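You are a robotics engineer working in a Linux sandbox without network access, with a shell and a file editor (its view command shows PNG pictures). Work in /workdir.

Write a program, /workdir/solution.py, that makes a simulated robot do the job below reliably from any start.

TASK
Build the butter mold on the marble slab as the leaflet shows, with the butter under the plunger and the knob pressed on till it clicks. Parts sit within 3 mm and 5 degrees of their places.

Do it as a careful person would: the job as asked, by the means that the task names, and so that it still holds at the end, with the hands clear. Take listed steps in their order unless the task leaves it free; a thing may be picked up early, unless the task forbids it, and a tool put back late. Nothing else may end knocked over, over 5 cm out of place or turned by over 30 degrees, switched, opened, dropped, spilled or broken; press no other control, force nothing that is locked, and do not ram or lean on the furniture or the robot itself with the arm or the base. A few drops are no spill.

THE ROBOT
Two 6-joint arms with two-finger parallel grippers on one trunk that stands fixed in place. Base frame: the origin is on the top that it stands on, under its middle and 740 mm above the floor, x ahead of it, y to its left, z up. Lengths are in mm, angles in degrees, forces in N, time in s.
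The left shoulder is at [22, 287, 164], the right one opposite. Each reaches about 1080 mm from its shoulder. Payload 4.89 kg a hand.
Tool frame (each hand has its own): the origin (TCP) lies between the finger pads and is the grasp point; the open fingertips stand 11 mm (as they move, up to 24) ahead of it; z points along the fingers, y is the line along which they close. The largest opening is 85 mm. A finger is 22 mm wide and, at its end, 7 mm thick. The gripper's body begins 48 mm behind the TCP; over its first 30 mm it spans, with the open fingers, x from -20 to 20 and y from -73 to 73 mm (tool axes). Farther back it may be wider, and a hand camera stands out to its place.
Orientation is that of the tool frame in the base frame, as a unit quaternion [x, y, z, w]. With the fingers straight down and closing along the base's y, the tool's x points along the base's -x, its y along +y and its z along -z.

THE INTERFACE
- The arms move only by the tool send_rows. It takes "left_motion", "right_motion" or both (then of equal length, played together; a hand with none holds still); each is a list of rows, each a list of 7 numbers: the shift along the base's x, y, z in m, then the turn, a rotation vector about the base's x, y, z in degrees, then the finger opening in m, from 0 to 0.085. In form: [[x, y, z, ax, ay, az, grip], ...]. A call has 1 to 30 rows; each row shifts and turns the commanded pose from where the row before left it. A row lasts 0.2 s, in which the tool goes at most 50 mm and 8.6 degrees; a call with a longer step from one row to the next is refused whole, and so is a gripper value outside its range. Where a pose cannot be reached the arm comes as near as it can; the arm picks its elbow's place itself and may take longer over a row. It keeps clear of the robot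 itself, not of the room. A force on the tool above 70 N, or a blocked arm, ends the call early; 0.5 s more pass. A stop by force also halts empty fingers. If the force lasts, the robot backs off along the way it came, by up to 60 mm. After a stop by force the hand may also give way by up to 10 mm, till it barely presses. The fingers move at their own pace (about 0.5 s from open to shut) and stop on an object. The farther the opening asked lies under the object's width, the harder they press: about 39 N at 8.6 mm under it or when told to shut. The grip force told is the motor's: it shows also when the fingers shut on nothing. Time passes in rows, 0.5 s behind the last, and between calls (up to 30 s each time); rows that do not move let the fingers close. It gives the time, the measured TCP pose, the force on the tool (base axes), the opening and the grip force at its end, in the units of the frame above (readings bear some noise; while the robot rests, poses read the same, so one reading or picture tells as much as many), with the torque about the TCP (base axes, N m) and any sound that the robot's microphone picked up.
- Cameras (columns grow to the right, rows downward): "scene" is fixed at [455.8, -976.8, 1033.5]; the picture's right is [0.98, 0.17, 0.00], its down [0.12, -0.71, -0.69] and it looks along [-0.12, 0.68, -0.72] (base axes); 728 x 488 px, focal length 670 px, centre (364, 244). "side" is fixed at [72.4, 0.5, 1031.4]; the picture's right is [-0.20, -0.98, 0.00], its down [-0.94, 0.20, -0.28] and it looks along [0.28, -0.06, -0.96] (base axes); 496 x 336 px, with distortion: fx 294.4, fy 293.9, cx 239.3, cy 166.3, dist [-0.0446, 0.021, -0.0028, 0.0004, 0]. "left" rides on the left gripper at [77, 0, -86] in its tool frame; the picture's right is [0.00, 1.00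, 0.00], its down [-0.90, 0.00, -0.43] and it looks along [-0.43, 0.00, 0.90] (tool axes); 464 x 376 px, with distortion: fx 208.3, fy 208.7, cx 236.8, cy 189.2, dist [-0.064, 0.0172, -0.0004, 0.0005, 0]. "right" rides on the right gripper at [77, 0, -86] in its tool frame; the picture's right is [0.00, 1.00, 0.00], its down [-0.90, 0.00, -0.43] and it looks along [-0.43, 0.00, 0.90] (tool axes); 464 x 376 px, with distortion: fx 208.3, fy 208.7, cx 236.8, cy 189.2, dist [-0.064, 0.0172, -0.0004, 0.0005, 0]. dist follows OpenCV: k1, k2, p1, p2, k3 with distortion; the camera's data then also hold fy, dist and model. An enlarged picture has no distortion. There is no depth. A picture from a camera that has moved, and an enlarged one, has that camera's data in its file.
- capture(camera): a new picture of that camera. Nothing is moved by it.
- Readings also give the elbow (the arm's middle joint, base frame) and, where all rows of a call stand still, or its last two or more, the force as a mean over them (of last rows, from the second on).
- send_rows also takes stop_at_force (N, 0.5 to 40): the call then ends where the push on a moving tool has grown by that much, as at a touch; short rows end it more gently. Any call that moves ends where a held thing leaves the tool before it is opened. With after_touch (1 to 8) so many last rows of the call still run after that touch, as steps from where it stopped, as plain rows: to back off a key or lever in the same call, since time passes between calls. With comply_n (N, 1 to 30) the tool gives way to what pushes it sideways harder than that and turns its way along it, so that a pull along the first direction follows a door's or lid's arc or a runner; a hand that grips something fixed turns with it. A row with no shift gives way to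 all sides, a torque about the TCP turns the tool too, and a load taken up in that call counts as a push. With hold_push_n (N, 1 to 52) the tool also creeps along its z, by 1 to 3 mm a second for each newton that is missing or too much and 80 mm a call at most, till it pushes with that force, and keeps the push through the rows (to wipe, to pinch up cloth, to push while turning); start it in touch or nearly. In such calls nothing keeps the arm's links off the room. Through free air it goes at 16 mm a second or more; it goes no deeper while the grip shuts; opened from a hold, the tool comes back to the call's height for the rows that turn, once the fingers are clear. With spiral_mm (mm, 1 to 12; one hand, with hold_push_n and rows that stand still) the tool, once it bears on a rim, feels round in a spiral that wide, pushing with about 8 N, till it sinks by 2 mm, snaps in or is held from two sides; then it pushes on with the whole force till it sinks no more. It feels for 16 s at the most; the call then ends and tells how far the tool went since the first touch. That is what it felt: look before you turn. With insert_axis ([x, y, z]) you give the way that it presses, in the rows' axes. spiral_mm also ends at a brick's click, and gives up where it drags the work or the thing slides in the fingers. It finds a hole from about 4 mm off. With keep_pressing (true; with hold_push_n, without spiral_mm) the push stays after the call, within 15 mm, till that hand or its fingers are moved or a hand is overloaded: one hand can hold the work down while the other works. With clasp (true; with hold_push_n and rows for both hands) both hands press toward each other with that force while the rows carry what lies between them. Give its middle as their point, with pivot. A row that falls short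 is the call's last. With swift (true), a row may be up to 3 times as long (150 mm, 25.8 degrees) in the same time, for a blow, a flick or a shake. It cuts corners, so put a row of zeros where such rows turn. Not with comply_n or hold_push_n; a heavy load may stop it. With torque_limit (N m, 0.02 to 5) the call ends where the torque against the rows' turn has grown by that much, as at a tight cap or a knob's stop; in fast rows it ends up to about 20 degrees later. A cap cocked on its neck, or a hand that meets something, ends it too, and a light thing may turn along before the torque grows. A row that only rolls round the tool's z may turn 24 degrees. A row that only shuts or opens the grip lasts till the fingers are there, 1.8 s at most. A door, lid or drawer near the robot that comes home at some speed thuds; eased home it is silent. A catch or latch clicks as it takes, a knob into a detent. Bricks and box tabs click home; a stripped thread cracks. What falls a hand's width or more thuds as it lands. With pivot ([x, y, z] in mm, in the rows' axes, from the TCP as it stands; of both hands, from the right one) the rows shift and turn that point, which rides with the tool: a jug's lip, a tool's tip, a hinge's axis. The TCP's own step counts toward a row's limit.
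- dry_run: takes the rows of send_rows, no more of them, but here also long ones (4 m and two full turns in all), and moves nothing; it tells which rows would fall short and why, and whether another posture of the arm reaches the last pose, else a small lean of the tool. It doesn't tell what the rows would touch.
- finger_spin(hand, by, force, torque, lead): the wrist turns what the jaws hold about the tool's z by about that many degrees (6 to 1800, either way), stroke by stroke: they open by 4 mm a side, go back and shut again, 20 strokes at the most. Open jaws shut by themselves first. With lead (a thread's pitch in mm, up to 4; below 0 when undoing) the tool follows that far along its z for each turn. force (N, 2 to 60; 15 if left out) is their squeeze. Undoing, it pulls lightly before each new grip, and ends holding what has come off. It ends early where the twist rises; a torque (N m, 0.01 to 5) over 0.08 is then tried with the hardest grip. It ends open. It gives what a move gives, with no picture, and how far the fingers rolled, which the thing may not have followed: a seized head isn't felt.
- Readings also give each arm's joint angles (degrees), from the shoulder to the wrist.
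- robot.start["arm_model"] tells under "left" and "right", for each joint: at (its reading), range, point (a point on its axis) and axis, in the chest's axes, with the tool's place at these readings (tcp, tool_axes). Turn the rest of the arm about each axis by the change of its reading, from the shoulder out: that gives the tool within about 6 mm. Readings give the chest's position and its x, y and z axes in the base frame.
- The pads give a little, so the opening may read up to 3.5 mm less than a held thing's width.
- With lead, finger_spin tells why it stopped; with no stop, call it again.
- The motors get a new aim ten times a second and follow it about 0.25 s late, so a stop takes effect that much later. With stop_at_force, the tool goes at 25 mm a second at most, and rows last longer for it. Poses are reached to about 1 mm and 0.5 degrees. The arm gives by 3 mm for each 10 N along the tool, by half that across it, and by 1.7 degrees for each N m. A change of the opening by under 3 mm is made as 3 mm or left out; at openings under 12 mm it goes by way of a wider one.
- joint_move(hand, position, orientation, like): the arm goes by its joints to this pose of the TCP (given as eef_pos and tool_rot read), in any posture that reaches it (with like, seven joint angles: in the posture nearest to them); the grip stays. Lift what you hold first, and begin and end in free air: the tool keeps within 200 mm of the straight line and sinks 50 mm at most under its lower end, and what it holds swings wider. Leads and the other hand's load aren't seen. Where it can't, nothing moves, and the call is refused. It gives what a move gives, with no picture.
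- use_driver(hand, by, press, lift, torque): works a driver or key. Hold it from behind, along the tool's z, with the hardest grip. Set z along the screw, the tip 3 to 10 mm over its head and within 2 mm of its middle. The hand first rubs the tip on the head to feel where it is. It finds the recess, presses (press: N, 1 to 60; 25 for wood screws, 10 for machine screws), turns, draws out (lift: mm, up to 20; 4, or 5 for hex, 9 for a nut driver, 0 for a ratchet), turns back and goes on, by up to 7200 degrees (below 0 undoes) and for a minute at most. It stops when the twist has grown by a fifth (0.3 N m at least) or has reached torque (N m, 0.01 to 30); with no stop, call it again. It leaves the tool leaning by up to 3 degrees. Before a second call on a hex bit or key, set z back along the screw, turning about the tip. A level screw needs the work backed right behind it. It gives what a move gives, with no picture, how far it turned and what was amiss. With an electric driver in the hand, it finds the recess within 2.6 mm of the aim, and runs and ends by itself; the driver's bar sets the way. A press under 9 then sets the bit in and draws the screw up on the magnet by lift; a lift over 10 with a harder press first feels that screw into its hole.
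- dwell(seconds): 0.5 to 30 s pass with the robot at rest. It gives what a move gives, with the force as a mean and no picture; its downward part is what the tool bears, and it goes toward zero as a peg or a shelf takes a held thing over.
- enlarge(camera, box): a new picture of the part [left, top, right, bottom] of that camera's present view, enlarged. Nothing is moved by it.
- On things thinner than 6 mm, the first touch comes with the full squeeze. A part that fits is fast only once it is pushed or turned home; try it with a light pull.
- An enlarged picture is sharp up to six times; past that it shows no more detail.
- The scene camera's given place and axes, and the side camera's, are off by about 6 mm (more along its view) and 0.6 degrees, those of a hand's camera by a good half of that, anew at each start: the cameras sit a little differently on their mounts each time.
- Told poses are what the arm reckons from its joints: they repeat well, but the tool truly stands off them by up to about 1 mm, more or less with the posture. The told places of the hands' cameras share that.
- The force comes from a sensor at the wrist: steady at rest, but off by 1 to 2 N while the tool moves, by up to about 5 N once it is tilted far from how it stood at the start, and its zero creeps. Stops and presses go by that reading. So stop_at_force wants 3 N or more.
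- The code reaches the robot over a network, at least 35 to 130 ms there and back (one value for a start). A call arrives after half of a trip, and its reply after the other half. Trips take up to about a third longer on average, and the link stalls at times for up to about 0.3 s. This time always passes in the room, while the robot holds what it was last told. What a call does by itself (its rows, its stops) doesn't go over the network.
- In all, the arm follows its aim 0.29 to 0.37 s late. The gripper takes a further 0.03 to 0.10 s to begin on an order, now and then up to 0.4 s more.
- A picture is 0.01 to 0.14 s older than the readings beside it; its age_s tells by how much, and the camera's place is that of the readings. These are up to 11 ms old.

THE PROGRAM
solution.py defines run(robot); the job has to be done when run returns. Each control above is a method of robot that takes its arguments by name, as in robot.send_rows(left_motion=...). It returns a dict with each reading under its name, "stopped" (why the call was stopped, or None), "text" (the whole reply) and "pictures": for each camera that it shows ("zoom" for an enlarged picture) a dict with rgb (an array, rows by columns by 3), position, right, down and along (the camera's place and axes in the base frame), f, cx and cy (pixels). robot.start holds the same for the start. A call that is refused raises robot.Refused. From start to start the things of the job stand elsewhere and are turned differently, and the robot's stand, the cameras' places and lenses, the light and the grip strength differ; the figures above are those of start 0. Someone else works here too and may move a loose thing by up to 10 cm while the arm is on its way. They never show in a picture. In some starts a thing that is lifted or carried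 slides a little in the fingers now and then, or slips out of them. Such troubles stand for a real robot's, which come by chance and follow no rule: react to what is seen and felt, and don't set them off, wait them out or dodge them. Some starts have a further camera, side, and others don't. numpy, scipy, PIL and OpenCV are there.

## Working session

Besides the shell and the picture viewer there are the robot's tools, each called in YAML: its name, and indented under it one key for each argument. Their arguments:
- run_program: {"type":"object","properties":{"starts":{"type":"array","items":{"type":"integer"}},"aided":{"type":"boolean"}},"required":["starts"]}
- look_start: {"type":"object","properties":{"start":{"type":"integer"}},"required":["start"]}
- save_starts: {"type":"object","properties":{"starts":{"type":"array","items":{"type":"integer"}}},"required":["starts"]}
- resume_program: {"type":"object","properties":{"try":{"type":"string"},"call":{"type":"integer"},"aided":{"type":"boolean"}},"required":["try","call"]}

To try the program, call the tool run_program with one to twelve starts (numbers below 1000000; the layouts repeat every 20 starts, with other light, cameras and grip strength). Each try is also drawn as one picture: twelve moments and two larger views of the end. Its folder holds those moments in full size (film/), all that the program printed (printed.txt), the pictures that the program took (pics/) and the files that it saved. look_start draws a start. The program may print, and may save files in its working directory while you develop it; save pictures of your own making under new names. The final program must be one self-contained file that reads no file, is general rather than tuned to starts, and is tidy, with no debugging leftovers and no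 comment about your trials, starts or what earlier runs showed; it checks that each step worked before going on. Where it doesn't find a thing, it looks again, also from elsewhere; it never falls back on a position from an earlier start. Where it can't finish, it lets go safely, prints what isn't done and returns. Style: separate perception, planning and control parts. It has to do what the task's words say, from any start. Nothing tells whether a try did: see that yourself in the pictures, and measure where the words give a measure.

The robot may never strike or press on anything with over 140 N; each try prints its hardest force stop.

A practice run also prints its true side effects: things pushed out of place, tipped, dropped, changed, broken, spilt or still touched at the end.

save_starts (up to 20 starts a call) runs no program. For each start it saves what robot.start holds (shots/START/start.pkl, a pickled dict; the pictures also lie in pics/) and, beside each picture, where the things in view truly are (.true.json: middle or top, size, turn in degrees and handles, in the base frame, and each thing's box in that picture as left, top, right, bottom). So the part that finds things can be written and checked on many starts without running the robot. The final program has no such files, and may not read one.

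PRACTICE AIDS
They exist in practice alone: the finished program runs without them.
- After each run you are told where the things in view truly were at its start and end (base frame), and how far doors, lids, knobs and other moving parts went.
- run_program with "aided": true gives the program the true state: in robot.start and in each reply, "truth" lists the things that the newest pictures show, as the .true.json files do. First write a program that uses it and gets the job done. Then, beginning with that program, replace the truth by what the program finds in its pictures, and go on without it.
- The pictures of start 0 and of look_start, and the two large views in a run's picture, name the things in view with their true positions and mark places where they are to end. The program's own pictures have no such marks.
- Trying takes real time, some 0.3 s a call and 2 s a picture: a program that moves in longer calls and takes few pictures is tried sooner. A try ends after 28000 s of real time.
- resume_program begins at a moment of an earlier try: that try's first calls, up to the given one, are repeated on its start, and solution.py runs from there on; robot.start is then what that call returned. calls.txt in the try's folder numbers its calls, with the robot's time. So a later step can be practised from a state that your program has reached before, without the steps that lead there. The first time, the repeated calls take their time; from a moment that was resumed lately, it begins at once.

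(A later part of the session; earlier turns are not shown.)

```bash
cd /workdir && sed -n 92,150p runs/058_start5000/log.txt | cut -c1-220; ls runs/058_start5000 | head -30
```

```text
[186   384]   fit butter 0.98 [ 420.5 -264.2   24. ] [19.  -0.3  0.2] # 46 0.6s locate
[186   384] plan_pick ('right', 'butter', array([ 420., -264.,   47.]), 'lean', 0, 'open', 68, '', 'handovers', 0, 'seat lean', 0) 0.3s
[187   386]   fingers right 68 gap 68.0 N 0.2
[189   392]   fit butter 0.96 [ 420.7 -265.    23.9] [18.9  0.3  0.2] # 47 0.1s confirm_unmoved
[190   396]   feel right free left [1.69 1.26 0.37] F [0.  0.2 0.3] 
[191   398]   fingers right 42.5 gap 44.8 N 10.5
[195   412]   fit slab 0.62 [317.4 -57.4  14. ] [87.8 -0.  -0. ] # 48 0.5s confirm_slab
[195   412]   fit slab 0.64 [318.  -57.3  14. ] [87.8 -0.  -0. ] # 49 1.4s locate
[197   412]   measure butter 0.65 off [  0.6   -0.68 105.12   0.22   0.76  -0.14] # 50 5.8s 
[198   423]   feel right free left [-0.41  0.79  0.25] F [ 0.1  0.2 -0.8] 
[200   423]   measure butter 0.66 off [ 2.25  2.26 51.97  0.47 -8.63  1.3 ] # 51 5.6s 
[200   423] Trying again: the butter has slid in the fingers.
[205   442]   fit slab 0.89 [317.4 -57.4  14. ] [87.8 -0.  -0. ] # 52 0.2s confirm_slab
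[207   442]   measure butter 0.87 off [ -2.7   -2.2  107.84   0.38   8.41  -1.45] # 53 1.0s 
[207   442] Trying again: the butter has slid in the fingers.
[212   462]   fit slab 0.61 [317.4 -57.4  14. ] [87.8 -0.  -0. ] # 54 0.5s confirm_slab
[212   462]   fit slab 0.61 [318.2 -57.   14. ] [87.8 -0.  -0. ] # 55 1.4s locate
[214   462]   measure butter 0.51 off [-3.56 -1.57 93.58  0.1  21.66 -0.69] # 56 5.5s 
[214   462] Trying again: the butter has slid in the fingers.
[219   485]   fit slab 0.67 [317.4 -57.4  14. ] [87.8 -0.  -0. ] # 57 0.5s confirm_slab
[219   485]   fit slab 0.68 [317.2 -57.5  14. ] [87.8  0.  -0. ] # 58 1.3s locate
[221   485]   measure butter 0.83 off [ -1.22  -0.3  125.62   0.81 -21.5    0.94] # 59 1.3s 
[221   485] Trying again: the butter has slid in the fingers.
[225   509]   feel right stop left [  0.    0.  -42.7] F [ 0.1  0.  -0.3] 
[226   511]   fingers right 64.8 gap 64.4 N 0.1
[227   513] Trying again: the part had to be laid down again.
[233   518]   fit butter 0.96 [158.3  57.6  20.7] [90.3  1.7  1.4] # 60 0.4s spot
[237   532]   fit butter 0.98 [156.8  59.7  15.9] [90.1 -0.   0. ] # 61 0.6s locate
[237   532] plan_pick ('right', 'butter', array([157.,  60.,  39.]), 'lean', 0, 'open', 68, '', 'handovers', 0, 'seat lean', 0) 0.2s
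[239   539]   fingers right 68 gap 68.4 N 0.0
[241   543]   fit butter 0.96 [157.7  60.7  15.8] [90.   0.3  0.1] # 62 0.1s confirm_unmoved
[242   547]   feel right free left [-1.09  0.78 -0.6 ] F [ 0.5 -0.2  0.9] 
[243   549]   fingers right 42.5 gap 44.8 N 10.0
[248   568]   fit slab 0.72 [317.4 -57.4  14. ] [87.8 -0.  -0. ] # 63 0.6s confirm_slab
[250   568]   measure butter 0.64 off [ 0.22 -1.72 97.86  0.06 13.82 -1.71] # 64 5.8s 
[250   568] Trying again: the butter has slid in the fingers.
[256   594]   fit slab 0.60 [317.4 -57.4  14. ] [87.8 -0.  -0. ] # 65 0.5s confirm_slab
[256   594]   fit slab 0.62 [318.1 -57.1  14. ] [87.8 -0.  -0. ] # 66 1.5s locate
[258   594]   measure butter 0.79 off [  1.45   5.18 111.     1.37 -13.92   2.03] # 67 5.6s 
[258   594] Trying again: the butter has slid in the fingers.
[262   612]   fit slab 0.64 [317.4 -57.4  14. ] [87.8 -0.  -0. ] # 68 0.5s confirm_slab
[262   612]   fit slab 0.64 [318.2 -57.3  14. ] [87.8 -0.  -0. ] # 69 1.3s locate
[264   612]   measure butter 0.67 off [  0.55  -1.84 108.48  -0.38   0.02   0.27] # 70 6.2s 
[265   623]   feel right free left [ 2.01 -0.37  0.53] F [ 0.4 -0.4 -0.7] 
[267   623]   measure butter 0.66 off [ 0.16  2.36 55.57 -0.1   0.11 -0.28] # 71 5.4s 
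[268   630]   feel right free left [ 1.33 -0.42  0.53] F [ 0.1 -0.3 -0.8] 
[270   630]   measure butter 0.64 off [ 0.24  1.42 55.29  0.14  0.13 -0.24] # 72 5.4s 
[271   636]   feel right free left [ 1.32 -0.36  0.1 ] F [ 0.3 -0.1 -1.2] 
[272   640]   feel right free left [ 1.16 -0.29  0.11] F [ 0.2  0.1 -0.6] 
[273   641]   fingers right 64.8 gap 64.4 N 0.0
[276   643]   measure butter 0.85 off [ 0.84  2.56  0.    0.    0.   -0.29] # 73 0.9s 
[281   657]   level butter [ 0.41  1.9   0.    0.    0.   -0.29] 
[283   663]   fingers right 20 gap 20.3 N 0.0
[285   669]   feel right free left [-0.3  -0.33  0.32] F [0.4 0.1 0.5] 
[286   671]   feel right stop left [-0.7  -0.33 -6.58] F [ 0.7 -0.1  1.3] 
[288   674]   feel right free left [ 0.38 -0.08 -0.7 ] F [-1.2  0.7  3. ] 
[290   677] DRAG butter [317.   -57.33  43.  ] 1 [ 1.88 -0.48 -0.  ]
[294   685]   level butter [-0.6   0.4   0.    0.    0.   -0.29] 
[294   685] STATE 5 built
calls.txt
film
film.png
level_74.pkl
level_75.pkl
log.txt
o001_fit_slab.jpg
o002_mount.jpg
o003_mount.jpg
o004_fit_long_board.jpg
o005_fit_long_board.jpg
o006_fit_long_board.jpg
o007_fit_long_board.jpg
o008_fit_long_board.jpg
o009_fit_short_board.jpg
o010_fit_short_board.jpg
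o011_fit_short_board.jpg
o012_fit_short_board.jpg
o013_fit_butter.jpg
o014_fit_plunger.jpg
o015_fit_yoke.jpg
o016_fit_knob.jpg
o017_fit_rack.jpg
o018_fit_tray.jpg
o019_fit_long_board.jpg
o020_fit_long_board.jpg
o021_fit_slab.jpg
o022_m_long_board.jpg
o023_m_long_board.jpg
o024_m_long_board.jpg
```

```bash
cd /workdir && cat src/00_head.py src/40_control.py; cat dev/dbg.py
```

```text
"""Builds the butter mold on the marble slab, in the order of the leaflet.

Parts of this file:
  geometry    rigid poses
  models      the shapes of the parts, the fixtures and the gripper, and the leaflet's steps
  perception  finds things in the hand cameras' pictures by colour, then fits their edges
  planning    arm kinematics, collision checks, routes, viewpoints, grasps and regrasps
  control     moves, grips and pictures
  job         picks, places and checks each part, and recovers where something went wrong

Lengths are in mm, angles in degrees, forces in N. A pose is a 4 x 4 matrix.
"""
import contextlib
import functools
import itertools
from dataclasses import dataclass, field, replace

import cv2
import numpy as np
from scipy.sparse.csgraph import dijkstra
from scipy.spatial import ConvexHull
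from scipy.spatial.transform import Rotation


class Trouble(Exception):
    """A step did not go as planned; it may be tried again after a fresh look."""


# ======================================================================================
# Geometry
# ======================================================================================

def pose(rotation=np.eye(3), position=(0, 0, 0)):
    matrix = np.eye(4)
    matrix[:3, :3], matrix[:3, 3] = rotation, position
    return matrix


def shift(x, y, z):
    return pose(position=(x, y, z))


def turn(axis, degrees):
    return pose(Rotation.from_euler(axis, degrees, degrees=True).as_matrix())


def twist(six):
    """The pose of a shift and a rotation vector."""
    return pose(Rotation.from_rotvec(six[3:], degrees=True).as_matrix(), six[:3])


def untwist(matrix):
    return np.r_[matrix[:3, 3], Rotation.from_matrix(matrix[:3, :3]).as_rotvec(degrees=True)]


def inverse(matrix):
    return pose(matrix[:3, :3].T, -matrix[:3, :3].T @ matrix[:3, 3])


def apply(matrix, points):
    return np.asarray(points, float) @ matrix[:3, :3].T + matrix[:3, 3]


def length(vectors):
    return np.linalg.norm(vectors, axis=-1)


def unit(vectors):
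    return vectors / np.maximum(length(vectors), 1e-9)[..., None]


def angle(a, b):
    return np.degrees(np.arccos(np.clip((unit(a) * unit(b)).sum(-1), -1, 1)))


def heading(matrix):
    return np.degrees(np.arctan2(matrix[1, 0], matrix[0, 0]))


def raised(matrix, height):
    return shift(0, 0, height) @ matrix


def at_height(matrix, height):
    return raised(matrix, height - matrix[2, 3])


def line(start, end, step=8.0):
    """Poses from start to end; a degree of turn counts as three millimetres."""
    change = untwist(inverse(start) @ end)
    count = int(np.ceil(max(length(change[:3]), 3 * length(change[3:]), 1e-3) / step))
    return np.array([start @ twist(change * part) for part in np.linspace(0, 1, count + 1)])


UP = np.array([0.0, 0.0, 1.0])
DOWN = turn("y", 180)
ALL_TURNS = np.array([pose(matrix) for matrix in Rotation.random(3000, 0).as_matrix()])



# ======================================================================================
# Control
# ======================================================================================

STILL = np.zeros(6)


def steps_between(tools):
    """The shifts and turns, in base axes, that lead from each pose to the next."""
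    turns = Rotation.from_matrix(tools[1:, :3, :3] @ tools[:-1, :3, :3].transpose(0, 2, 1))
    return np.c_[np.diff(tools[:, :3, 3], axis=0), turns.as_rotvec(degrees=True)]


class Arms:
    """Sends rows to the robot and keeps its latest readings.

    The joints stick, so a tool comes to rest about half a millimetre off its aim, now to this
    side and now to that. Moves are therefore reckoned from the aim, which readings only refine.
    """

    def __init__(self, robot):
        self.robot = robot
        self.reading = dict(robot.start)
        self.asked = {hand: self.gap(hand) for hand in HANDS}
        self.aims = {hand: self.tool(hand) for hand in HANDS}
        self.clicked = False

    def tool(self, hand):
        return pose(Rotation.from_quat(self.reading[f"{hand}_tool_rot"]).as_matrix(),
                    self.reading[f"{hand}_eef_pos"])

    def gap(self, hand):
        return float(np.clip(self.reading[f"{hand}_finger_gap"], 0, WIDE_OPEN))

    def grips_something(self, hand):
        return self.reading[f"{hand}_gripper_force"] > 1.5 and self.gap(hand) > 4

    def in_usual_posture(self, hand):
        """Whether the joints stand as the plans reckon for the tool's pose."""
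        joints = np.delete(self.reading[f"{hand}_joint angles"], 2)
        return np.all(np.cos(np.radians(joints - joints_for(hand, self.tool(hand)))) > 0.98)

    def order(self, control, **arguments):
        try:
            reply = control(**arguments)
        except self.robot.Refused as refusal:
            raise Trouble(f"a move was refused: {refusal}") from refusal
        self.reading.update(reply)
        self.clicked |= any(text.startswith("heard") and ("click" in text or "snap" in text)
                            for text in reply["text"].splitlines())
        return reply

    def swing_home(self, hand):
        """Takes the arm home by its joints, into the usual posture."""
        self.order(self.robot.joint_move, hand=hand, position=HOME[hand][:3, 3].tolist(),
                   orientation=Rotation.from_matrix(HOME[hand][:3, :3]).as_quat().tolist(),
                   like=np.insert(joints_for(hand, HOME[hand])[0], 2, 0).tolist())
        self.aims[hand] = self.tool(hand)

    def send(self, hand, steps, **options):
        """Runs steps of a shift and a turn in base axes; tells whether a stop ended them."""
        for first in range(0, len(steps), 30):
            some = np.array(steps[first:first + 30])
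            rows = np.c_[some[:, :3] / 1000, some[:, 3:], [self.asked[hand] / 1000] * len(some)]
            reply = self.order(self.robot.send_rows, **{f"{hand}_motion": rows.tolist()}, **options)
            self.follow_aim(hand, some, reply["stopped"])
            if reply["stopped"]:
                return True
        return False

    def follow_aim(self, hand, steps, stopped):
        """Moves the aim along the steps; after a stop, only as far as the tool got."""
        path, tool = [self.aims[hand]], self.tool(hand)
        for step in np.repeat(steps, 8, axis=0) / 8:
            path.append(pose(twist(step)[:3, :3] @ path[-1][:3, :3], path[-1][:3, 3] + step[:3]))
        aim = min(path if stopped else path[-1:],
                  key=lambda passed: length(untwist(inverse(passed) @ tool)))
        off = untwist(inverse(aim) @ tool)
        self.aims[hand] = aim @ twist(off * (0.2 if abs(off).max() < 3 else 1))

    def travel(self, hand, legs, pace=40.0):
        """Follows the legs at the pace (mm a row), pausing so as not to cut their corners."""
        steps = []
        for leg in [np.r_[[self.aims[hand]], legs[0][1:]], *legs[1:]]:
            fine = steps_between(leg)
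            effort = np.maximum(length(fine[:, :3]) / pace, length(fine[:, 3:]) / min(8, pace / 4))
            every = max(1, int(1 / max(effort.max(), 1e-6)))
            stops = leg[np.unique(np.r_[np.arange(0, len(leg), every), len(leg) - 1])]
            steps += [*steps_between(stops), STILL]
        if self.send(hand, steps + [STILL]):
            self.send(hand, [STILL] * 3)
            raise Trouble(f"the {hand} hand was stopped on its way")
        miss = untwist(inverse(legs[-1][-1]) @ self.tool(hand))
        if length(miss[:3]) > 8 or length(miss[3:]) > 3:
            raise Trouble(f"the {hand} hand did not get where it was sent")

    def glide(self, hand, goal, pace=15.0):
        self.travel(hand, [line(self.tool(hand), goal, pace / 2)], pace)

    def feel(self, hand, goal, force, pace=4.0):
        """Goes straight to the goal unless it meets the force; tells whether it did meet it."""
        steps = steps_between(line(self.aims[hand], goal, pace))
        return self.send(hand, steps, stop_at_force=force)

    def push(self, hand, depth):
        """A short push down and back; the arm's spring turns the depth into about 3 N a mm.

        It aims a little toward the shoulder, because the arm gives outward under the load.
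        """
        outward = unit((self.aims[hand][:3, 3] - SHOULDER * MIRROR[hand]) * [1, 1, 0])
        back = np.r_[UP + 0.12 * outward, 0, 0, 0]
        self.send(hand, [-depth * back, STILL, (depth + 10) * back, STILL])

    def ease_in(self, hand):
        """Pushes the held part down lightly, letting chamfers guide it."""
        self.send(hand, [STILL] * 8, hold_push_n=7, comply_n=2, insert_axis=(-UP).tolist())
        self.aims[hand] = self.tool(hand)

    def spiral(self, hand, width):
        """Lets the held part feel round on a rim until it drops in, and pushes it down."""
        self.send(hand, [STILL] * 3, hold_push_n=9, spiral_mm=width, insert_axis=(-UP).tolist())
        self.aims[hand] = self.tool(hand)

    def rise(self, hand, height):
        self.send(hand, [*steps_between(line(np.eye(4), shift(0, 0, height))), STILL])

    def set_fingers(self, hand, opening):
        opening = float(np.clip(opening, 0, WIDE_OPEN))
        if abs(opening - self.asked[hand]) > 1:
            self.asked[hand] = opening
            self.send(hand, [STILL] * 2)

    def picture(self, hand, box):
        return self.robot.enlarge(camera=hand, box=[int(round(v)) for v in box])["pictures"]["zoom"]



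# ---- development aids (not part of the final program) ----
import pickle, time, traceback
np.set_printoptions(precision=2, suppress=True, linewidth=170)
DBG = dict(n=0, b=None, calls=0, base=0, out=open('log.txt', 'w'))
SHAPES = {s.name: s for s in (LONG, SHORT, BUTTER, PLUNGER, YOKE, KNOB, SLAB, TRAY, RACK, LEAFLET, CAMERA_POST, HANGINGS)}
def _overlay(v, things, scenery):
    im = np.clip(v.rgb * 1.2, 0, 255).astype(np.uint8)
    for t in things:
        m = match_edges(t, v, scenery, 1.0)
        if m is None: continue
        good = (m.weights > .3) & (abs(m.offsets) < max(.7, 1 / v.scale(t.centre)))
        for p, g in zip(v.project(apply(t.pose, m.marks)), good):
            cv2.circle(im, tuple(p.round().astype(int).tolist()), 0, (0, 255, 255) if g else (255, 0, 255), 2)
    return cv2.copyMakeBorder(im, 0, max(0, 384 - im.shape[0]), 0, max(0, 464 - im.shape[1]), 0)[:384, :464]
def _save(tag, views, things, scenery):
    DBG['n'] += 1
    cv2.imwrite(f"o{DBG['n']:03d}_{tag.replace(' ', '_')}.jpg", np.hstack([_overlay(v, things, scenery) for v in views])[..., ::-1])
    return DBG['n']
def _say(*a, loud=False):
    head = f"[{DBG['calls'] + DBG['base']:3d} {DBG['b'].arms.reading['clock']:5.0f}]"
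    _print(head, *a, file=DBG['out'], flush=True)
    if loud: _print(head, *a)
_print = print
def print(*a): _say(*a, loud=True)
def _wrap(owner, name, after):
    inner = owner[name] if isinstance(owner, dict) else getattr(owner, name)
    def outer(*a, **k):
        t0 = time.process_time(); DBG['depth'] = DBG.get('depth', 0) + 1
        try: r = inner(*a, **k)
        finally: DBG['depth'] -= 1
        DBG['dt'] = time.process_time() - t0
        after(r, *a, **k); return r
    if isinstance(owner, dict): owner[name] = outer
    else: setattr(owner, name, outer)
def _ypr(T): return Rotation.from_matrix(T[:3, :3]).as_euler('ZYX', degrees=True).round(1)
def _fitted(r, t, g, v, s, *f):
    import sys
    if sys._getframe(2).f_code.co_name != 'measure':
        _say(f"  fit {t} {r:.2f}", t.centre.round(1), _ypr(t.pose), '#', _save(f'fit_{t}', v, [t], s), f"{DBG['dt']:.1f}s", sys._getframe(2).f_code.co_name)
_wrap(globals(), 'best_fit', _fitted)
def _agree(r, t, v, s): DBG['views'] = v
_wrap(globals(), 'agreement', _agree)
def _measured(r, b, part, target, *g, **k):
    _say(f"  measure {part} {r:.2f} off", untwist(inverse(part.nearest(target)) @ part.pose), '#', _save(f'm_{part}', DBG['views'], b.scene.mold + [part], b.scene.things), f"{DBG['dt']:.1f}s", _truth(part))
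_wrap(Surveyor, 'measure', _measured)
def _F(a, h): return np.array(a.reading[h + '_contact_force'])
_wrap(Arms, 'feel', lambda r, a, h, g, f, p=0: _say('  feel', h, 'stop' if r else 'free', 'left', (g[:3, 3] - a.tool(h)[:3, 3]).round(2), 'F', _F(a, h), '' if 'as was asked' in (a.reading['stopped'] or 'as was asked') else a.reading['stopped']))
_wrap(globals(), 'fit_mount', lambda r, t, v, s: _say(f'  mount {r[0]:.2f}', t.centre, _ypr(t.pose), untwist(r[1]), '#', _save('mount', v, [t], s), f"{DBG['dt']:.1f}s"))
_wrap(Arms, 'push', lambda r, a, h, f, **k: _say('  push', h, f, k, a.tool(h)[:3, 3], 'F', _F(a, h), a.reading['stopped'] or ''))
_wrap(Arms, 'set_fingers', lambda r, a, h, o: o < 84 and _say('  fingers', h, round(o, 1), 'gap', a.gap(h), 'N', a.reading[h + '_gripper_force']))
_wrap(globals(), 'plan_pick', lambda r, sc, p, g: _say('plan_pick', r and (r[0].hand, str(r[0].load), r[1].tool[:3, 3].round(), 'lean', int(angle(r[1].tool[:3, 2], -UP)), 'open', r[1].opening, 'reared' * int(r[1].other.tool[2, 3] > 400), 'handovers', len(r[2].handovers), 'seat lean', int(angle(r[2].way.tool[:3, 2], -UP))), f"{DBG['dt']:.1f}s"))
_wrap(Arms, 'ease_in', lambda r, a, h: _say('  ease', h, a.tool(h)[:3, 3], 'F', _F(a, h), (a.reading['stopped'] or '')[22:90]))
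_wrap(Arms, 'spiral', lambda r, a, h, width: _say('  spiral', width, h, a.tool(h)[:3, 3], 'F', _F(a, h), (a.reading['stopped'] or '')[22:90]))
_wrap(Surveyor, 'inspect_mold', lambda r, e, v=None: _say('MOLD', 'own views' if v is None else 'as they stand', e.scene.slab.centre, _ypr(e.scene.slab.pose), loud=True))
_wrap(Builder, 'drag', lambda r, b, p, t: _say('DRAG', p, p.centre, len(t), t[0]))
_wrap(Builder, 'hand_over', lambda r, b, h: _say('HANDOVER done'))
_wrap(Surveyor, 'inspect_level', lambda r, e, p: _say('  level', p, untwist(inverse(p.nearest(e.scene.slab.pose @ STEPS[4].place)) @ p.pose), _truth(p)))
def _looked(r, e, hand, *a): DBG['last_view'] = r
_wrap(Surveyor, 'look', _looked)
def _dump(r, e, p):
    v = DBG['last_view']; n = _save('level', [v], e.scene.mold + [p], e.scene.things)
    pickle.dump(dict(rgb=v.rgb.astype(np.float16), mounted=v.mounted, focal=v.focal, middle=v.middle, things=[(str(t), t.pose) for t in e.scene.mold + [p]], truth=DBG.get('truth')), open(f'level_{n}.pkl', 'wb'))
_wrap(Surveyor, 'inspect_level', _dump)
def _truth(part):
    T = {t['name']: t for t in DBG.get('truth') or []}
    if part.shape is BUTTER and 'cold butter block' in T and 'marble slab' in T:
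        return 'TRUE', turn('z', -heading(part.pose))[:3, :3] @ (np.array(T['cold butter block']['centre']) - T['marble slab']['centre'])
    return ''
_wrap(globals(), 'plan_view', lambda r, s, *a: (r is None or DBG['dt'] > 4) and _say('plan_view', s.stance.hand, r is not None, f"{DBG['dt']:.1f}s"))
_wrap(globals(), 'gone_from', lambda r, v, t, s: r and _say('gone', [str(x) for x in r], '#', _save('gone', [v], r, s), loud=True))
def _state(b):
    sc = b.scene; every = sc.things + sc.lost
    S = dict(things=[(str(t), t.pose, t in sc.lost) for t in every], built=[every.index(t) for t in sc.built], wall=sc.wall, gains=b.eyes.gains, mounts=b.eyes.mounts, asked=b.arms.asked,
             lenses={h: dict(f=l['f'], cx=l['cx'], cy=l['cy'], shape=l['rgb'].shape) for h, l in b.eyes.lenses.items() if h in HANDS}, call=DBG['calls'] + DBG['base'])
    pickle.dump(S, open(f"state_{S['call']}.pkl", 'wb')); _say('STATE', len(sc.built), 'built')
_wrap(Surveyor, 'survey', lambda r, e: _state(DBG['b']))
_wrap(Builder, 'advance', lambda r, b, step: _state(b))
class _Spy:
    def __init__(s, r): s.r = r; s.start = dict(r.start); s.start.setdefault('pictures', {}); s.Refused = r.Refused
    def __getattr__(s, n):
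        def call(**k):
            DBG['calls'] += 1; r = getattr(s.r, n)(**k); DBG['text'] = r['text']; DBG['truth'] = r.get('truth') or DBG.get('truth')
            extra = [l for l in r['text'].splitlines() if any(w in l.lower() for w in ('sound', 'snap', 'click', 'thud', 'heard', 'short', 'slip', 'touch')) and not l.startswith('stopped')]
            if extra or (r.get('stopped') and 'stop_at_force' not in k and 'spiral_mm' not in k): _say('      >>', n, r.get('stopped'), extra)
            return r
        return call
_init = Builder.__init__
def _new(s, r):
    _init(s, r); DBG['b'] = s
    if 'RESUME' in globals():
        S = pickle.loads(RESUME); sc = s.scene; every = [Thing(SHAPES[n], p) for n, p, _ in S['things']]
        sc.things = [t for t, e in zip(every, S['things']) if not e[2]]; sc.lost = [t for t in every if t not in sc.things]
        sc.built = [every[i] for i in S['built']]; sc.slab = next(t for t in every if t.shape is SLAB); sc.wall = S['wall']
        s.eyes.gains, s.eyes.mounts, s.arms.asked, DBG['base'] = S['gains'], S['mounts'], S['asked'], S['call']
        s.eyes.lenses = {h: dict(l, rgb=np.zeros(l['shape'])) for h, l in S['lenses'].items()}
        s.eyes.survey = lambda: None
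Builder.__init__ = _new
_run = run
def run(robot):
    try: _run(_Spy(robot)); _say('END built', len(DBG['b'].scene.built), loud=True)
    except Exception: _print(traceback.format_exc())
```

```bash
cd /workdir/runs/058_start5000 && ls o05* o06* o07* && python3 -c "
import cv2, numpy as np, glob
fs=[glob.glob('o%03d*'%n)[0] for n in (50,51,53,56)]
ims=[cv2.imread(f) for f in fs]
cv2.imwrite('/tmp/m1.png', np.vstack([np.hstack(ims[:2]),np.hstack(ims[2:])]))
"
```

```text
o050_m_butter.jpg
o051_m_butter.jpg
o052_fit_slab.jpg
o053_m_butter.jpg
o054_fit_slab.jpg
o055_fit_slab.jpg
o056_m_butter.jpg
o057_fit_slab.jpg
o058_fit_slab.jpg
o059_m_butter.jpg
o060_fit_butter.jpg
o061_fit_butter.jpg
o062_fit_butter.jpg
o063_fit_slab.jpg
o064_m_butter.jpg
o065_fit_slab.jpg
o066_fit_slab.jpg
o067_m_butter.jpg
o068_fit_slab.jpg
o069_fit_slab.jpg
o070_m_butter.jpg
o071_m_butter.jpg
o072_m_butter.jpg
o073_m_butter.jpg
o074_level.jpg
o075_level.jpg
o076_fit_plunger.jpg
o077_fit_plunger.jpg
o078_fit_slab.jpg
o079_m_plunger.jpg
```

View /tmp/m1.png

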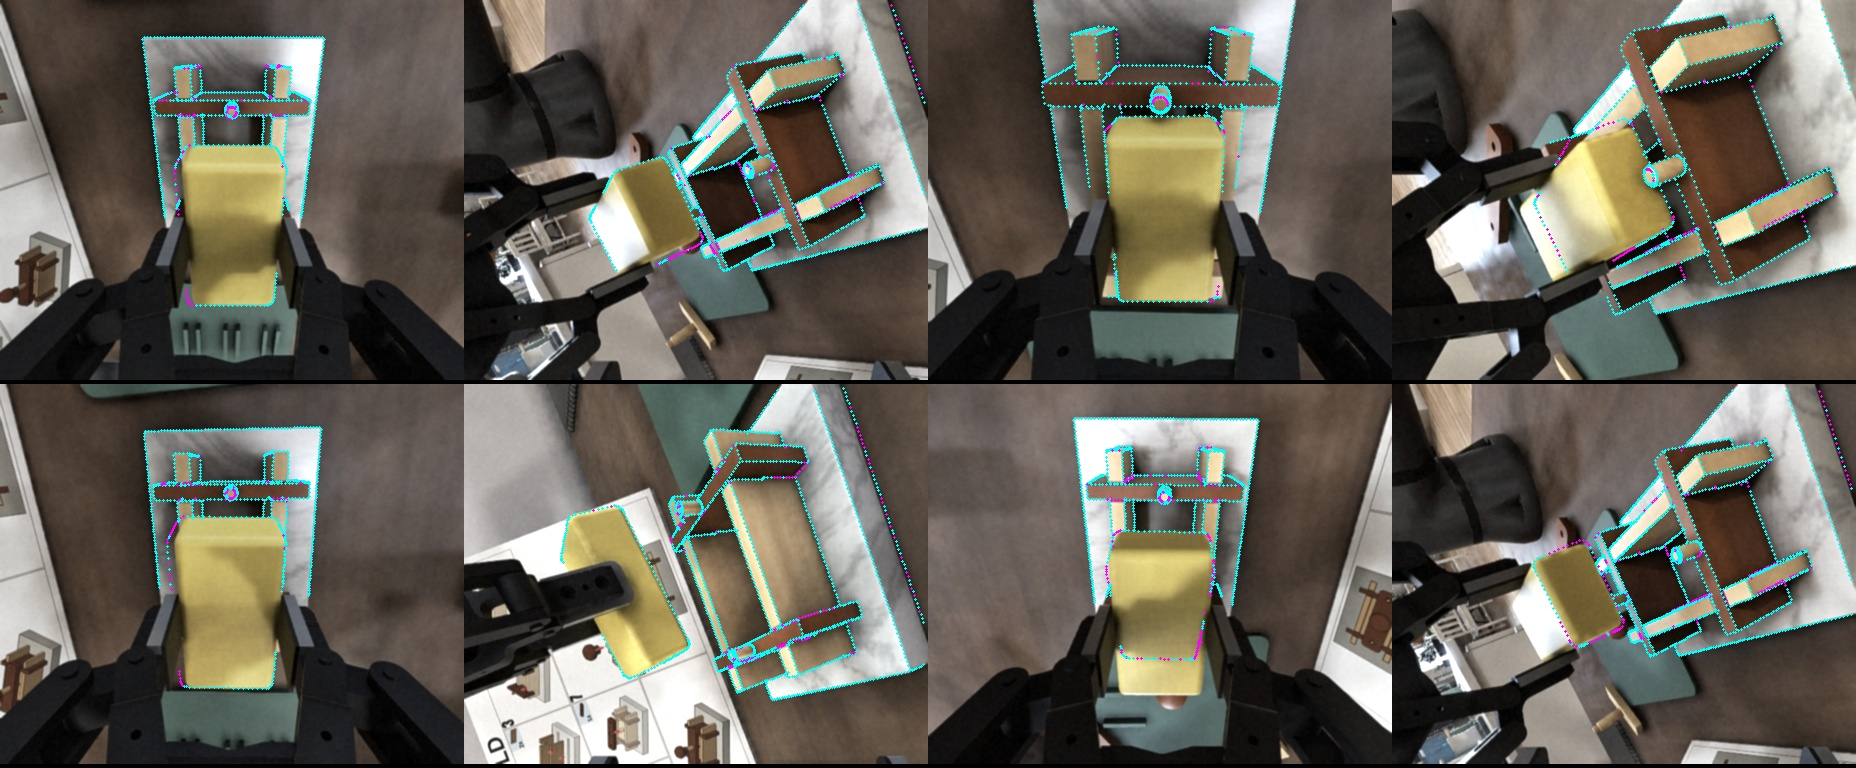

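```bash
cd /workdir && cat src/20_perception.py
```

```text
# ======================================================================================
# Perception
# ======================================================================================

# Each material's brightness range, and its redness and yellowness at the brightness levels.
LEVELS = (12, 35, 80, 140, 210)
MATERIALS = {
    "light": ((18, 255), (0.24, 0.23, 0.18, 0.14, 0.08), (0.39, 0.39, 0.30, 0.24, 0.18)),
    "dark": ((0, 140), (0.50, 0.43, 0.36, 0.28, 0.25), (0.42, 0.39, 0.23, 0.17, 0.15)),
    "butter": ((30, 255), (0.18, 0.17, 0.15, 0.11, 0.05), (0.60, 0.60, 0.59, 0.55, 0.40)),
    "white": ((95, 255), (0.09, 0.09, 0.05, 0.02, 0.00), (0.13, 0.13, 0.06, 0.02, 0.00)),
    "green": ((0, 150), (-0.11, -0.15, -0.17, -0.18, -0.18), (0.19, 0.13, 0.07, 0.05, 0.05)),
    "table": ((0, 120), (0.21, 0.19, 0.14, 0.12, 0.12), (0.18, 0.16, 0.09, 0.08, 0.08)),
    "grey": ((0, 95), (0.05, 0.05, 0.05, 0.05, 0.05), (0.05, 0.05, 0.05, 0.05, 0.05)),
}
# How far a fit may move a pose: shifts along and turns about x, y and z.
FREE = np.array([20, 20, 20, 20, 20, 20.0])
GROUNDED = np.array([20, 20, 0.6, 20, 20, 20])
LEVEL = np.array([20, 20, 0.01, 0.01, 0.01, 20])
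SNUG = np.array([0.2, 0.2, 0.2, 0.2, 0.2, 0.2])
FIXED = np.full(6, 0.001)
ARM_ERROR = np.array([0.5, 0.5, 0.5, 0.1, 0.1, 0.1])
MOUNT_ERROR = np.array([3, 3, 6, 0.3, 0.3, 0.3])
COARSE, FINE = (9, 7, 5, 3.5, 2.5, 1.5, 1), (3.5, 2.5, 1.5, 1, 0.7)
# A fit that may have caught on the wrong edges is begun again from these offsets.
LEANS = [turn(axis, lean) for axis in "xy" for lean in (-7, 7)]
SIDESTEPS = [shift(x, y, 0) for x in (0, -12, 12) for y in (0, -10, 10)]
SEEN, SURE, PLAIN = 0.42, 0.55, 0.7     # agreements: found, confirmed, beyond doubt


def best_of(results):
    """The result with the highest score, which is its first entry."""
    return max(results, key=lambda result: result[0])


def materials_of(rgb):
    """For each material, the pixels that look most like it."""
    red, green, blue = np.log(rgb + 6).transpose(2, 0, 1)
    misfits = []
    for (darkest, brightest), redness, yellowness in MATERIALS.values():
        a = red - green - np.interp(rgb[..., 1], LEVELS, redness)
        b = green - blue - np.interp(rgb[..., 1], LEVELS, yellowness)
        light = green - green.clip(np.log(darkest + 6), np.log(brightest + 6))
        misfits.append(a * a - 1.3 * a * b + b * b + 0.1 * light * light)
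    best = np.argmin(misfits, axis=0)
    return {name: best == index for index, name in enumerate(MATERIALS)}


def white_balance(rgb):
    """The gains that make the brightest things, the slab and the leaflet, a light grey."""
    pixels = rgb.reshape(-1, 3)[rgb.max(2).ravel() < 252]
    return 200 / np.median(pixels[pixels.min(1) >= np.percentile(pixels.min(1), 96)], axis=0)


class View:
    """A hand camera's picture, with the camera's pose and the robot's parts that block it."""

    def __init__(self, picture, gains, mount, screens):
        axes = np.array([picture["right"], picture["down"], picture["along"]]).T
        self.mounted = pose(Rotation.from_matrix(axes).as_matrix(), picture["position"]) @ mount
        self.pose, self.screens = self.mounted, screens
        self.focal, self.middle = picture["f"], np.array([picture["cx"], picture["cy"]]) - 0.5
        self.rgb = cv2.GaussianBlur((picture["rgb"] * gains).astype(np.float32), (0, 0), 0.8)
        self.size = np.array(self.rgb.shape[1::-1])
        self.masks = materials_of(self.rgb)

    @property
    def eye(self):
        return self.pose[:3, 3]

    def project(self, points):
        local = apply(inverse(self.pose), points)
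        return self.middle + self.focal * local[..., :2] / np.maximum(local[..., 2:], 1)

    def scale(self, point):
        """Pixels per millimetre at the point."""
        return self.focal / max(apply(inverse(self.pose), point)[2], 30)

    def rays(self, pixels):
        """The pixels' directions in the camera's frame."""
        flat = (np.asarray(pixels) - self.middle) / self.focal
        return np.concatenate([flat, np.ones_like(flat[..., :1])], -1)

    def onto_level(self, pixels, height):
        rays = self.rays(pixels) @ self.pose[:3, :3].T
        return self.eye + rays * (height - self.eye[2]) / np.minimum(rays[..., 2:], -1e-3)

    def frames(self, points):
        pixels = self.project(points)
        return np.all((pixels > 3) & (pixels < self.size - 4), axis=1)

    def shows(self, points, others):
        """Which points lie in the picture with no other thing in front of them."""
        shown = self.frames(points)
        for things, swell in ((self.screens, 1.5), (others, -1.0)):
            for thing in things:
                shown[shown] = ~thing.hides(points[shown], self.eye, swell)
        return shown

    def outlines(self, thing, colour=None):
        """The outline of each of the thing's solids, as far as it lies ahead, in pixels."""
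        found = []
        for solid in thing.shape.solids:
            corners = apply(inverse(self.pose) @ thing.pose, solid.corners)
            ahead, behind = corners[corners[:, 2] > 20], corners[corners[:, 2] <= 20][:, None]
            if len(ahead) and colour in (None, solid.colour):
                cuts = ahead + (behind - ahead) * (ahead[:, 2:] - 20) / (ahead - behind)[..., 2:]
                pixels = self.project(apply(self.pose, np.r_[ahead, cuts.reshape(-1, 3)]))
                found.append(cv2.convexHull(pixels.astype(np.float32))[:, 0])
        return found

    def cover(self, things, colour=None):
        return painted([outline for thing in things for outline in self.outlines(thing, colour)],
                       self.size)


def painted(outlines, size):
    mask = np.zeros(size[::-1], np.uint8)
    for outline in outlines:
        cv2.fillConvexPoly(mask, (outline * 8).round().astype(np.int32), 1, shift=3)
    return mask


def grown(mask, pixels):
    """The mask widened by so many pixels, or narrowed where they are below zero."""
    kernel = cv2.getStructuringElement(cv2.MORPH_ELLIPSE, (2 * int(np.ceil(abs(pixels))) + 1,) * 2)
    return (cv2.dilate if pixels > 0 else cv2.erode)(mask.astype(np.uint8), kernel) > 0


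def sampled(image, pixels):
    x, y = pixels.astype(np.float32).transpose(2, 0, 1)
    return cv2.remap(image, x, y, cv2.INTER_LINEAR, borderMode=cv2.BORDER_REPLICATE)


@dataclass
class Matches:
    """Marks of a shape, and for each the plane through the eye in which its edge was seen."""
    marks: np.ndarray
    planes: np.ndarray
    weights: np.ndarray
    offsets: np.ndarray


def match_edges(thing, view, scenery, reach):
    """Looks across each visible edge of the thing for the nearest strong change of colour."""
    shape, others = thing.shape, [other for other in scenery if other is not thing]
    toward = apply(inverse(thing.pose), view.eye) - shape.marks
    left, right = (toward * shape.left).sum(1) > 0, (toward * shape.right).sum(1) > 0
    keep = (left != right) | (left & shape.sharp & (reach < 6))
    keep[keep] = view.shows(apply(thing.pose, shape.marks[keep]), others)
    keep[keep] = ~thing.hides(apply(thing.pose, shape.marks[keep]), view.eye, -0.25)
    if keep.sum() < 5:
        return None
    marks, on_outline = shape.marks[keep], (left != right)[keep]
    pixels, onward, outward = (view.project(apply(thing.pose, marks + 0.1 * step)) for step in
                               (0, shape.tangents[keep], (shape.left + shape.right)[keep]))
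    along = unit(onward - pixels)
    across = along[:, ::-1] * [-1, 1]
    across *= np.where((across * (outward - pixels)).sum(1) < 0, -1, 1)[:, None]

    scale = view.scale(thing.centre)
    span = max(2.0, reach * scale)
    steps = np.arange(-np.ceil(span) - 2, np.ceil(span) + 2.1, 0.5)
    lines = pixels[:, None] + steps[:, None] * across[:, None]
    colours = sum(sampled(view.rgb, lines + side * along[:, None]) for side in (-1.5, 0, 1.5)) / 3
    own = sampled(view.masks[shape.colour].astype(np.float32), lines)
    change = length(colours[:, 2:] - colours[:, :-2])
    before, peak, after = change[:, 2:-4], change[:, 3:-3], change[:, 4:-2]
    leaving = (own[:, :-8] - own[:, 8:]).clip(0, 1) * on_outline[:, None]
    scores = (np.sqrt(peak) * (peak >= before) * (peak >= after) * (peak > 3)
              * np.exp(-(steps[4:-4] / span) ** 2) * (1 + min(reach, 4) * leaving))
    best = np.arange(len(marks)), scores.argmax(1)
    before, peak, after = before[best], peak[best], after[best]
    offsets = steps[4:-4][best[1]] + 0.25 * (
        (before - after) / np.minimum(before - 2 * peak + after, -1e-6)).clip(-1, 1)
    found = pixels + offsets[:, None] * across
    planes = unit(np.cross(view.rays(found), view.rays(found + along)))
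    return Matches(marks, planes, (scores[best] > 0) * np.minimum(peak / 12, 1), offsets / scale)


def fit(freedoms, views, scenery, reaches, mount_freedom=FIXED):
    """Moves the things, each within its freedom, until their edges lie on those in the views.

    Each view's camera gives a little too. Gives the change of the mount that all views share.
    """
    things = list(freedoms)
    spreads = np.array([*freedoms.values(), *[ARM_ERROR] * len(views), mount_freedom], float)
    moved, columns = np.zeros(spreads.shape), np.arange(spreads.size).reshape(-1, 6)
    for view in views:
        view.pose = view.mounted
    for reach in reaches:
        found = [(index, slot, view, match_edges(thing, view, scenery, reach))
                 for index, thing in enumerate(things)
                 for slot, view in enumerate(views, len(things))]
        for _ in range(3):
            normal, gradient = np.diag(spreads.ravel() ** -2), (moved / spreads ** 2).ravel()
            for index, slot, view, matches in found:
                if matches is not None:
                    errors, weights, slopes = misfit(things[index], view, matches, reach)
                    used = columns[[index, slot, -1]].ravel()
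                    normal[np.ix_(used, used)] += (slopes.T * weights) @ slopes
                    gradient[used] += slopes.T @ (weights * errors)
            step = -np.linalg.solve(normal, gradient).reshape(-1, 6)
            moved += step
            for thing, six in zip(things, step):
                thing.pose = shift(*thing.centre) @ twist(six) @ shift(*-thing.centre) @ thing.pose
            for view, six in zip(views, moved[len(things):]):
                view.pose = view.mounted @ twist(moved[-1] + six)
    return twist(moved[-1])


def misfit(thing, view, matches, reach):
    """Each mark's distance from its plane, its weight, and its slopes by thing, view and mount."""
    scale, points = view.scale(thing.centre), apply(thing.pose, matches.marks)
    local, planes = apply(inverse(view.pose), points), matches.planes @ view.pose[:3, :3].T
    errors = (local * matches.planes).sum(1)
    leeway = max(reach / 4, 0.5 / scale)
    by_thing = np.c_[planes, np.radians(np.cross(points - thing.centre, planes))]
    by_camera = -np.c_[matches.planes, np.radians(np.cross(local, matches.planes))]
    return (errors, matches.weights / (1 + (errors / leeway) ** 2) * min(scale / 2, 1) ** 2,
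            np.c_[by_thing, by_camera, by_camera])


def colours_met(thing, view, scenery):
    """For each point inside the thing that the view shows, whether it has the right colour."""
    others, met = [other for other in scenery if other is not thing], []
    for solid in thing.shape.solids:
        points = apply(thing.pose, solid.inside)
        x, y = view.project(points[view.shows(points, others)]).round().astype(int).T
        met += list(view.masks[solid.colour][y, x])
    return met


def agreement(thing, views, scenery):
    """From 0 to 1, how well the edges and the colours in the views bear the thing's pose out."""
    scores, weights = [0], [20]
    for view in views:
        matches, colours = match_edges(thing, view, scenery, 1.0), colours_met(thing, view, scenery)
        if matches is not None and colours:
            close = abs(matches.offsets) < max(0.7, 1 / view.scale(thing.centre))
            scores.append(np.mean(close & (matches.weights > 0.3)) * np.mean(colours) ** 0.5)
            weights.append(4 * len(matches.marks))
    return np.average(scores, weights=weights) * (thing.corners[:, 2].min() > -6)


def gone_from(view, things, scenery):
    """The things of which the view should show much, but whose colour is not there."""
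    shown = [(thing, colours_met(thing, view, scenery)) for thing in things]
    return [thing for thing, met in shown if np.mean(met or [1]) < 0.45
            and len(met) > 0.4 * sum(len(solid.inside) for solid in thing.shape.solids)]


def evidence_for(colour, view, known, wall):
    """Per pixel: 1 for that colour, -1 for the background, 0 where known things are in the way."""
    evidence = np.where(view.masks[colour], 1, -1).astype(np.float32)
    ground = view.onto_level(np.dstack(np.meshgrid(*map(np.arange, view.size))), 20)
    evidence[(ground[..., 0] > wall) | (ground[..., 0] < -80) | (abs(ground[..., 1]) > 600)] = -1
    explained = view.cover(known, colour) | view.cover(view.screens)
    explained |= view.cover([thing for thing in known if thing.shape is LEAFLET])
    evidence[grown(explained, 3 * view.scale(view.onto_level(view.size / 2, 20)))] = 0
    return cv2.GaussianBlur(evidence, (0, 0), 0.8)


def blobs_in(evidence, least_area):
    """The middles of the larger patches of the colour."""
    patches = grown(grown(evidence > 0, -1), 2).astype(np.uint8)
    _, _, stats, middles = cv2.connectedComponentsWithStats(patches)
    areas = stats[1:, cv2.CC_STAT_AREA]
    return [middles[1 + index] for index in np.argsort(-areas)[:6] if areas[index] > least_area]


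def slide_outline(thing, view, evidence, reach):
    """Slides the thing's outline over the evidence: the best score, and its middle's pixel then."""
    scale = view.scale(thing.centre)
    shrink = min(1.0, 26 / (thing.shape.radius * scale))
    outlines = [outline * shrink for outline in view.outlines(thing, thing.shape.colour)]
    if not outlines:
        return 0, view.project(thing.centre)
    rim, slack = max(2, 5 * scale * shrink), int(reach * scale * shrink) + 1
    corner = np.floor(np.concatenate(outlines).min(0) - rim - 1)
    size = (np.concatenate(outlines).max(0) + rim + 3 - corner).astype(int).clip(max=300)
    inside = painted([outline - corner for outline in outlines], size) > 0
    around = grown(inside, rim) & ~inside
    template = inside / max(inside.sum(), 1) - around / max(around.sum(), 1)
    patch = cv2.warpAffine(evidence, np.c_[np.eye(2) * shrink, slack - corner],
                           tuple(map(int, size + 2 * slack)))
    _, score, _, place = cv2.minMaxLoc(cv2.matchTemplate(patch, template.astype(np.float32),
                                                         cv2.TM_CCORR))
    return score / 2, view.project(thing.centre) + (np.array(place) - slack) / shrink


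def crossing(views, pixels, height):
    """The point nearest to the pixels' rays; with only one ray, the height decides."""
    matrix, vector = 0.01 * np.outer(UP, UP), 0.01 * height * UP
    for view, pixel in zip(views, pixels):
        ray = unit(view.pose[:3, :3] @ view.rays(pixel))
        aside = np.eye(3) - np.outer(ray, ray)
        matrix, vector = matrix + aside, vector + aside @ view.eye
    return np.linalg.solve(matrix, vector)


@functools.lru_cache(maxsize=None)
def lying_poses(shape, askew):
    """The ways in which the shape rests, or may lie askew, with its middle over the origin."""
    turns = [turn("z", yaw) @ rest for rest in shape.rests for yaw in range(0, 360, 10)]
    if askew:
        turns = ALL_TURNS
    same, kept = shape.symmetries[:, :3, :3], []
    least = 1 + 2 * np.cos(np.radians(22 if askew else 8))
    for turned in turns:
        if not kept or np.einsum("kij,sij->ks", np.array(kept)[:, :3, :3],
                                 turned[:3, :3] @ same).max() < least:
            kept.append(turned)
    return [shape.grounded(turned) for turned in kept]


def poses_under(shape, view, pixel, support, askew=False):
    """Poses of the shape on a support of that height, with its middle at the pixel."""
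    for lying in lying_poses(shape, askew):
        x, y, _ = view.onto_level(pixel, support + apply(lying, shape.centre)[2])
        yield shift(x, y, support) @ lying


def best_guesses(shape, guesses, views, evidences, count):
    """Slides each guess onto the colour in the views; gives the best ones that differ."""
    tried = []
    for guess in guesses:
        thing = Thing(shape, guess)
        height = thing.centre[2]
        for reach in (max(15, 0.6 * shape.radius), 6):
            scores, pixels = zip(*(slide_outline(thing, view, evidence, reach)
                                   for view, evidence in zip(views, evidences)))
            thing.pose = shift(*(crossing(views, pixels, height) - thing.centre)) @ thing.pose
        tried.append((np.mean(scores), thing))
    kept = []
    for score, thing in sorted(tried, key=lambda pair: -pair[0]):
        if len(kept) < count and all(distance > 15 or degrees > 24 for distance, degrees in
                                     (thing.deviation(other) for _, other in kept)):
            kept.append((score, thing.pose))
    return kept


def best_fit(thing, guesses, views, scenery, freedom=FREE):
    """Fits the thing from each guess and leaves it at the best; gives that fit's agreement."""
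    def attempt(guess, reaches):
        thing.pose = guess
        fit({thing: freedom}, views, scenery, reaches)
        return agreement(thing, views, scenery), thing.pose

    results = [attempt(guess, COARSE) for guess in guesses]
    score, best = best_of(results)
    if 0.25 < score < 0.8:
        middle = shift(*thing.shape.centre)
        results += [attempt(best @ middle @ nudge @ inverse(middle), COARSE[1:])
                    for nudge in (SIDESTEPS if freedom is LEVEL else LEANS)]
    return attempt(best_of(results)[1], FINE)[0]


def supports_under(scene, view, pixel):
    """The heights of what a part at that pixel may lie on: the table or a board, and the mold."""
    heights = [height for height in (28, 80) if any(
        thing.distance(view.onto_level([pixel], height + 10), 30)[0] < 30
        and thing.corners[:, 2].max() > height - 3 for thing in scene.mold)]
    return [6] + heights


def locate(thing, views, scene):
    """Fits a thing that lies about where it is thought to, perhaps turned; gives the agreement."""
    shape, expected = thing.shape, thing.pose
    known = [other for other in scene.things if other is not thing]
    evidences = [evidence_for(shape.colour, view, known, scene.wall) for view in views]
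    pixel, support = views[0].project(thing.centre), thing.corners[:, 2].min()
    results = []
    for askew in (False, True) if shape.grips else (False,):
        guesses = best_guesses(shape, poses_under(shape, views[0], pixel, support, askew),
                               views, evidences, 5)
        score = best_fit(thing, [expected] + [guess for _, guess in guesses], views, known,
                         FREE if shape.grips else LEVEL)
        results.append((score, thing.pose))
        if score > PLAIN:
            break
    score, best = best_of(results)
    thing.pose = Thing(shape, expected).nearest(best)
    return score


def fit_mount(slab, views, scenery):
    """Fits the slab and the mount of the views' camera; gives the agreement and that change."""
    results, rough = [], slab.pose
    for sidestep in SIDESTEPS:
        slab.pose = rough @ sidestep
        change = fit({slab: LEVEL}, views, scenery, (14, 12, *COARSE, 1), MOUNT_ERROR)
        results.append((agreement(slab, views, scenery), slab.pose, change))
    score, slab.pose, change = best_of(results)
    return score, change


def middle_between_walls(part, place, view):
    """The middle of a block that lies between walls near the place, seen from above.

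    A wall's shadow looks like the block's edge. So of two opposite edges this takes the one at
    the brighter wall, and finds where the block's brightness fades out into the crevice.
    """
    half = np.ptp(part.shape.corners, axis=0) / 2
    frame = shift(*place[:2], part.centre[2] + half[2] - 4) @ turn("z", heading(part.pose))
    offsets = np.linspace(-8, 6, 141)
    across, along = np.meshgrid(offsets, np.linspace(-0.7, 0.7, 30))
    middle = np.r_[place[:2], part.centre[2]]
    for axis in range(2):
        probes = np.dstack([half[axis] + across, half[1 - axis] * along, 0 * along])
        sides = [frame @ turn("z", 90 * axis + flip) for flip in (0, 180)]
        profiles = [sampled(view.rgb, view.project(apply(side, probes))).sum((0, 2))
                    for side in sides]
        side, brightness = max(zip(sides, profiles), key=lambda pair: pair[1][-1])
        fading = brightness[:np.where(abs(offsets) < 4.5, brightness, np.inf).argmin() + 1]
        edge = np.flatnonzero(fading >= fading[-1] + 0.12 * (fading.max() - fading[-1]))[-1]
        middle += offsets[edge] * side[:3, 0]
    return middle


def slid_poses(tool, hold):
    """Poses into which a held part may have slid or swung between the pads."""
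    return [tool @ shift(0, 0, 12 + depth) @ turn("y", swing) @ shift(0, 0, -12) @ hold
            for depth in (0, 11, 22, 32) for swing in (-45, -30, -15, 0, 15, 30, 45)]


def leaflet_in(views):
    """Finds the leaflet by its foot, a long step from the table to white paper; or None."""
    across = np.linspace(-200, 200, 21)
    paper = [(x, y, 1.7 * x) for x in (4, 10) for y in across]
    table = [(-x, y, 0) for x in (4, 12) for y in across]
    beside = [(x, side * y, 1.7 * x) for x in (4, 8, 12) for y in (218, 230) for side in (1, -1)]
    signs = np.repeat([1, -1], [len(paper), len(table + beside)])
    places = np.array(list(itertools.product(range(300, 720, 4), range(-300, 300, 8), [0])))
    tried = []
    for yaw in range(-24, 25, 3):
        probes = places[:, None] + apply(turn("z", yaw), paper + table + beside)
        votes = 0
        for view in views:
            evidence = np.where(view.masks["white"], 1, -1) * (1 - view.cover(view.screens))
            votes += sampled(np.pad(evidence, 1).astype(np.float32), view.project(probes) + 1)
        scores = np.sign(votes) @ signs / len(signs)
        tried.append((scores.max(), yaw, places[scores.argmax()]))
    score, yaw, place = best_of(tried)
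    return Thing(LEAFLET, shift(*place) @ turn("z", yaw)) if score > 0.6 else None
```

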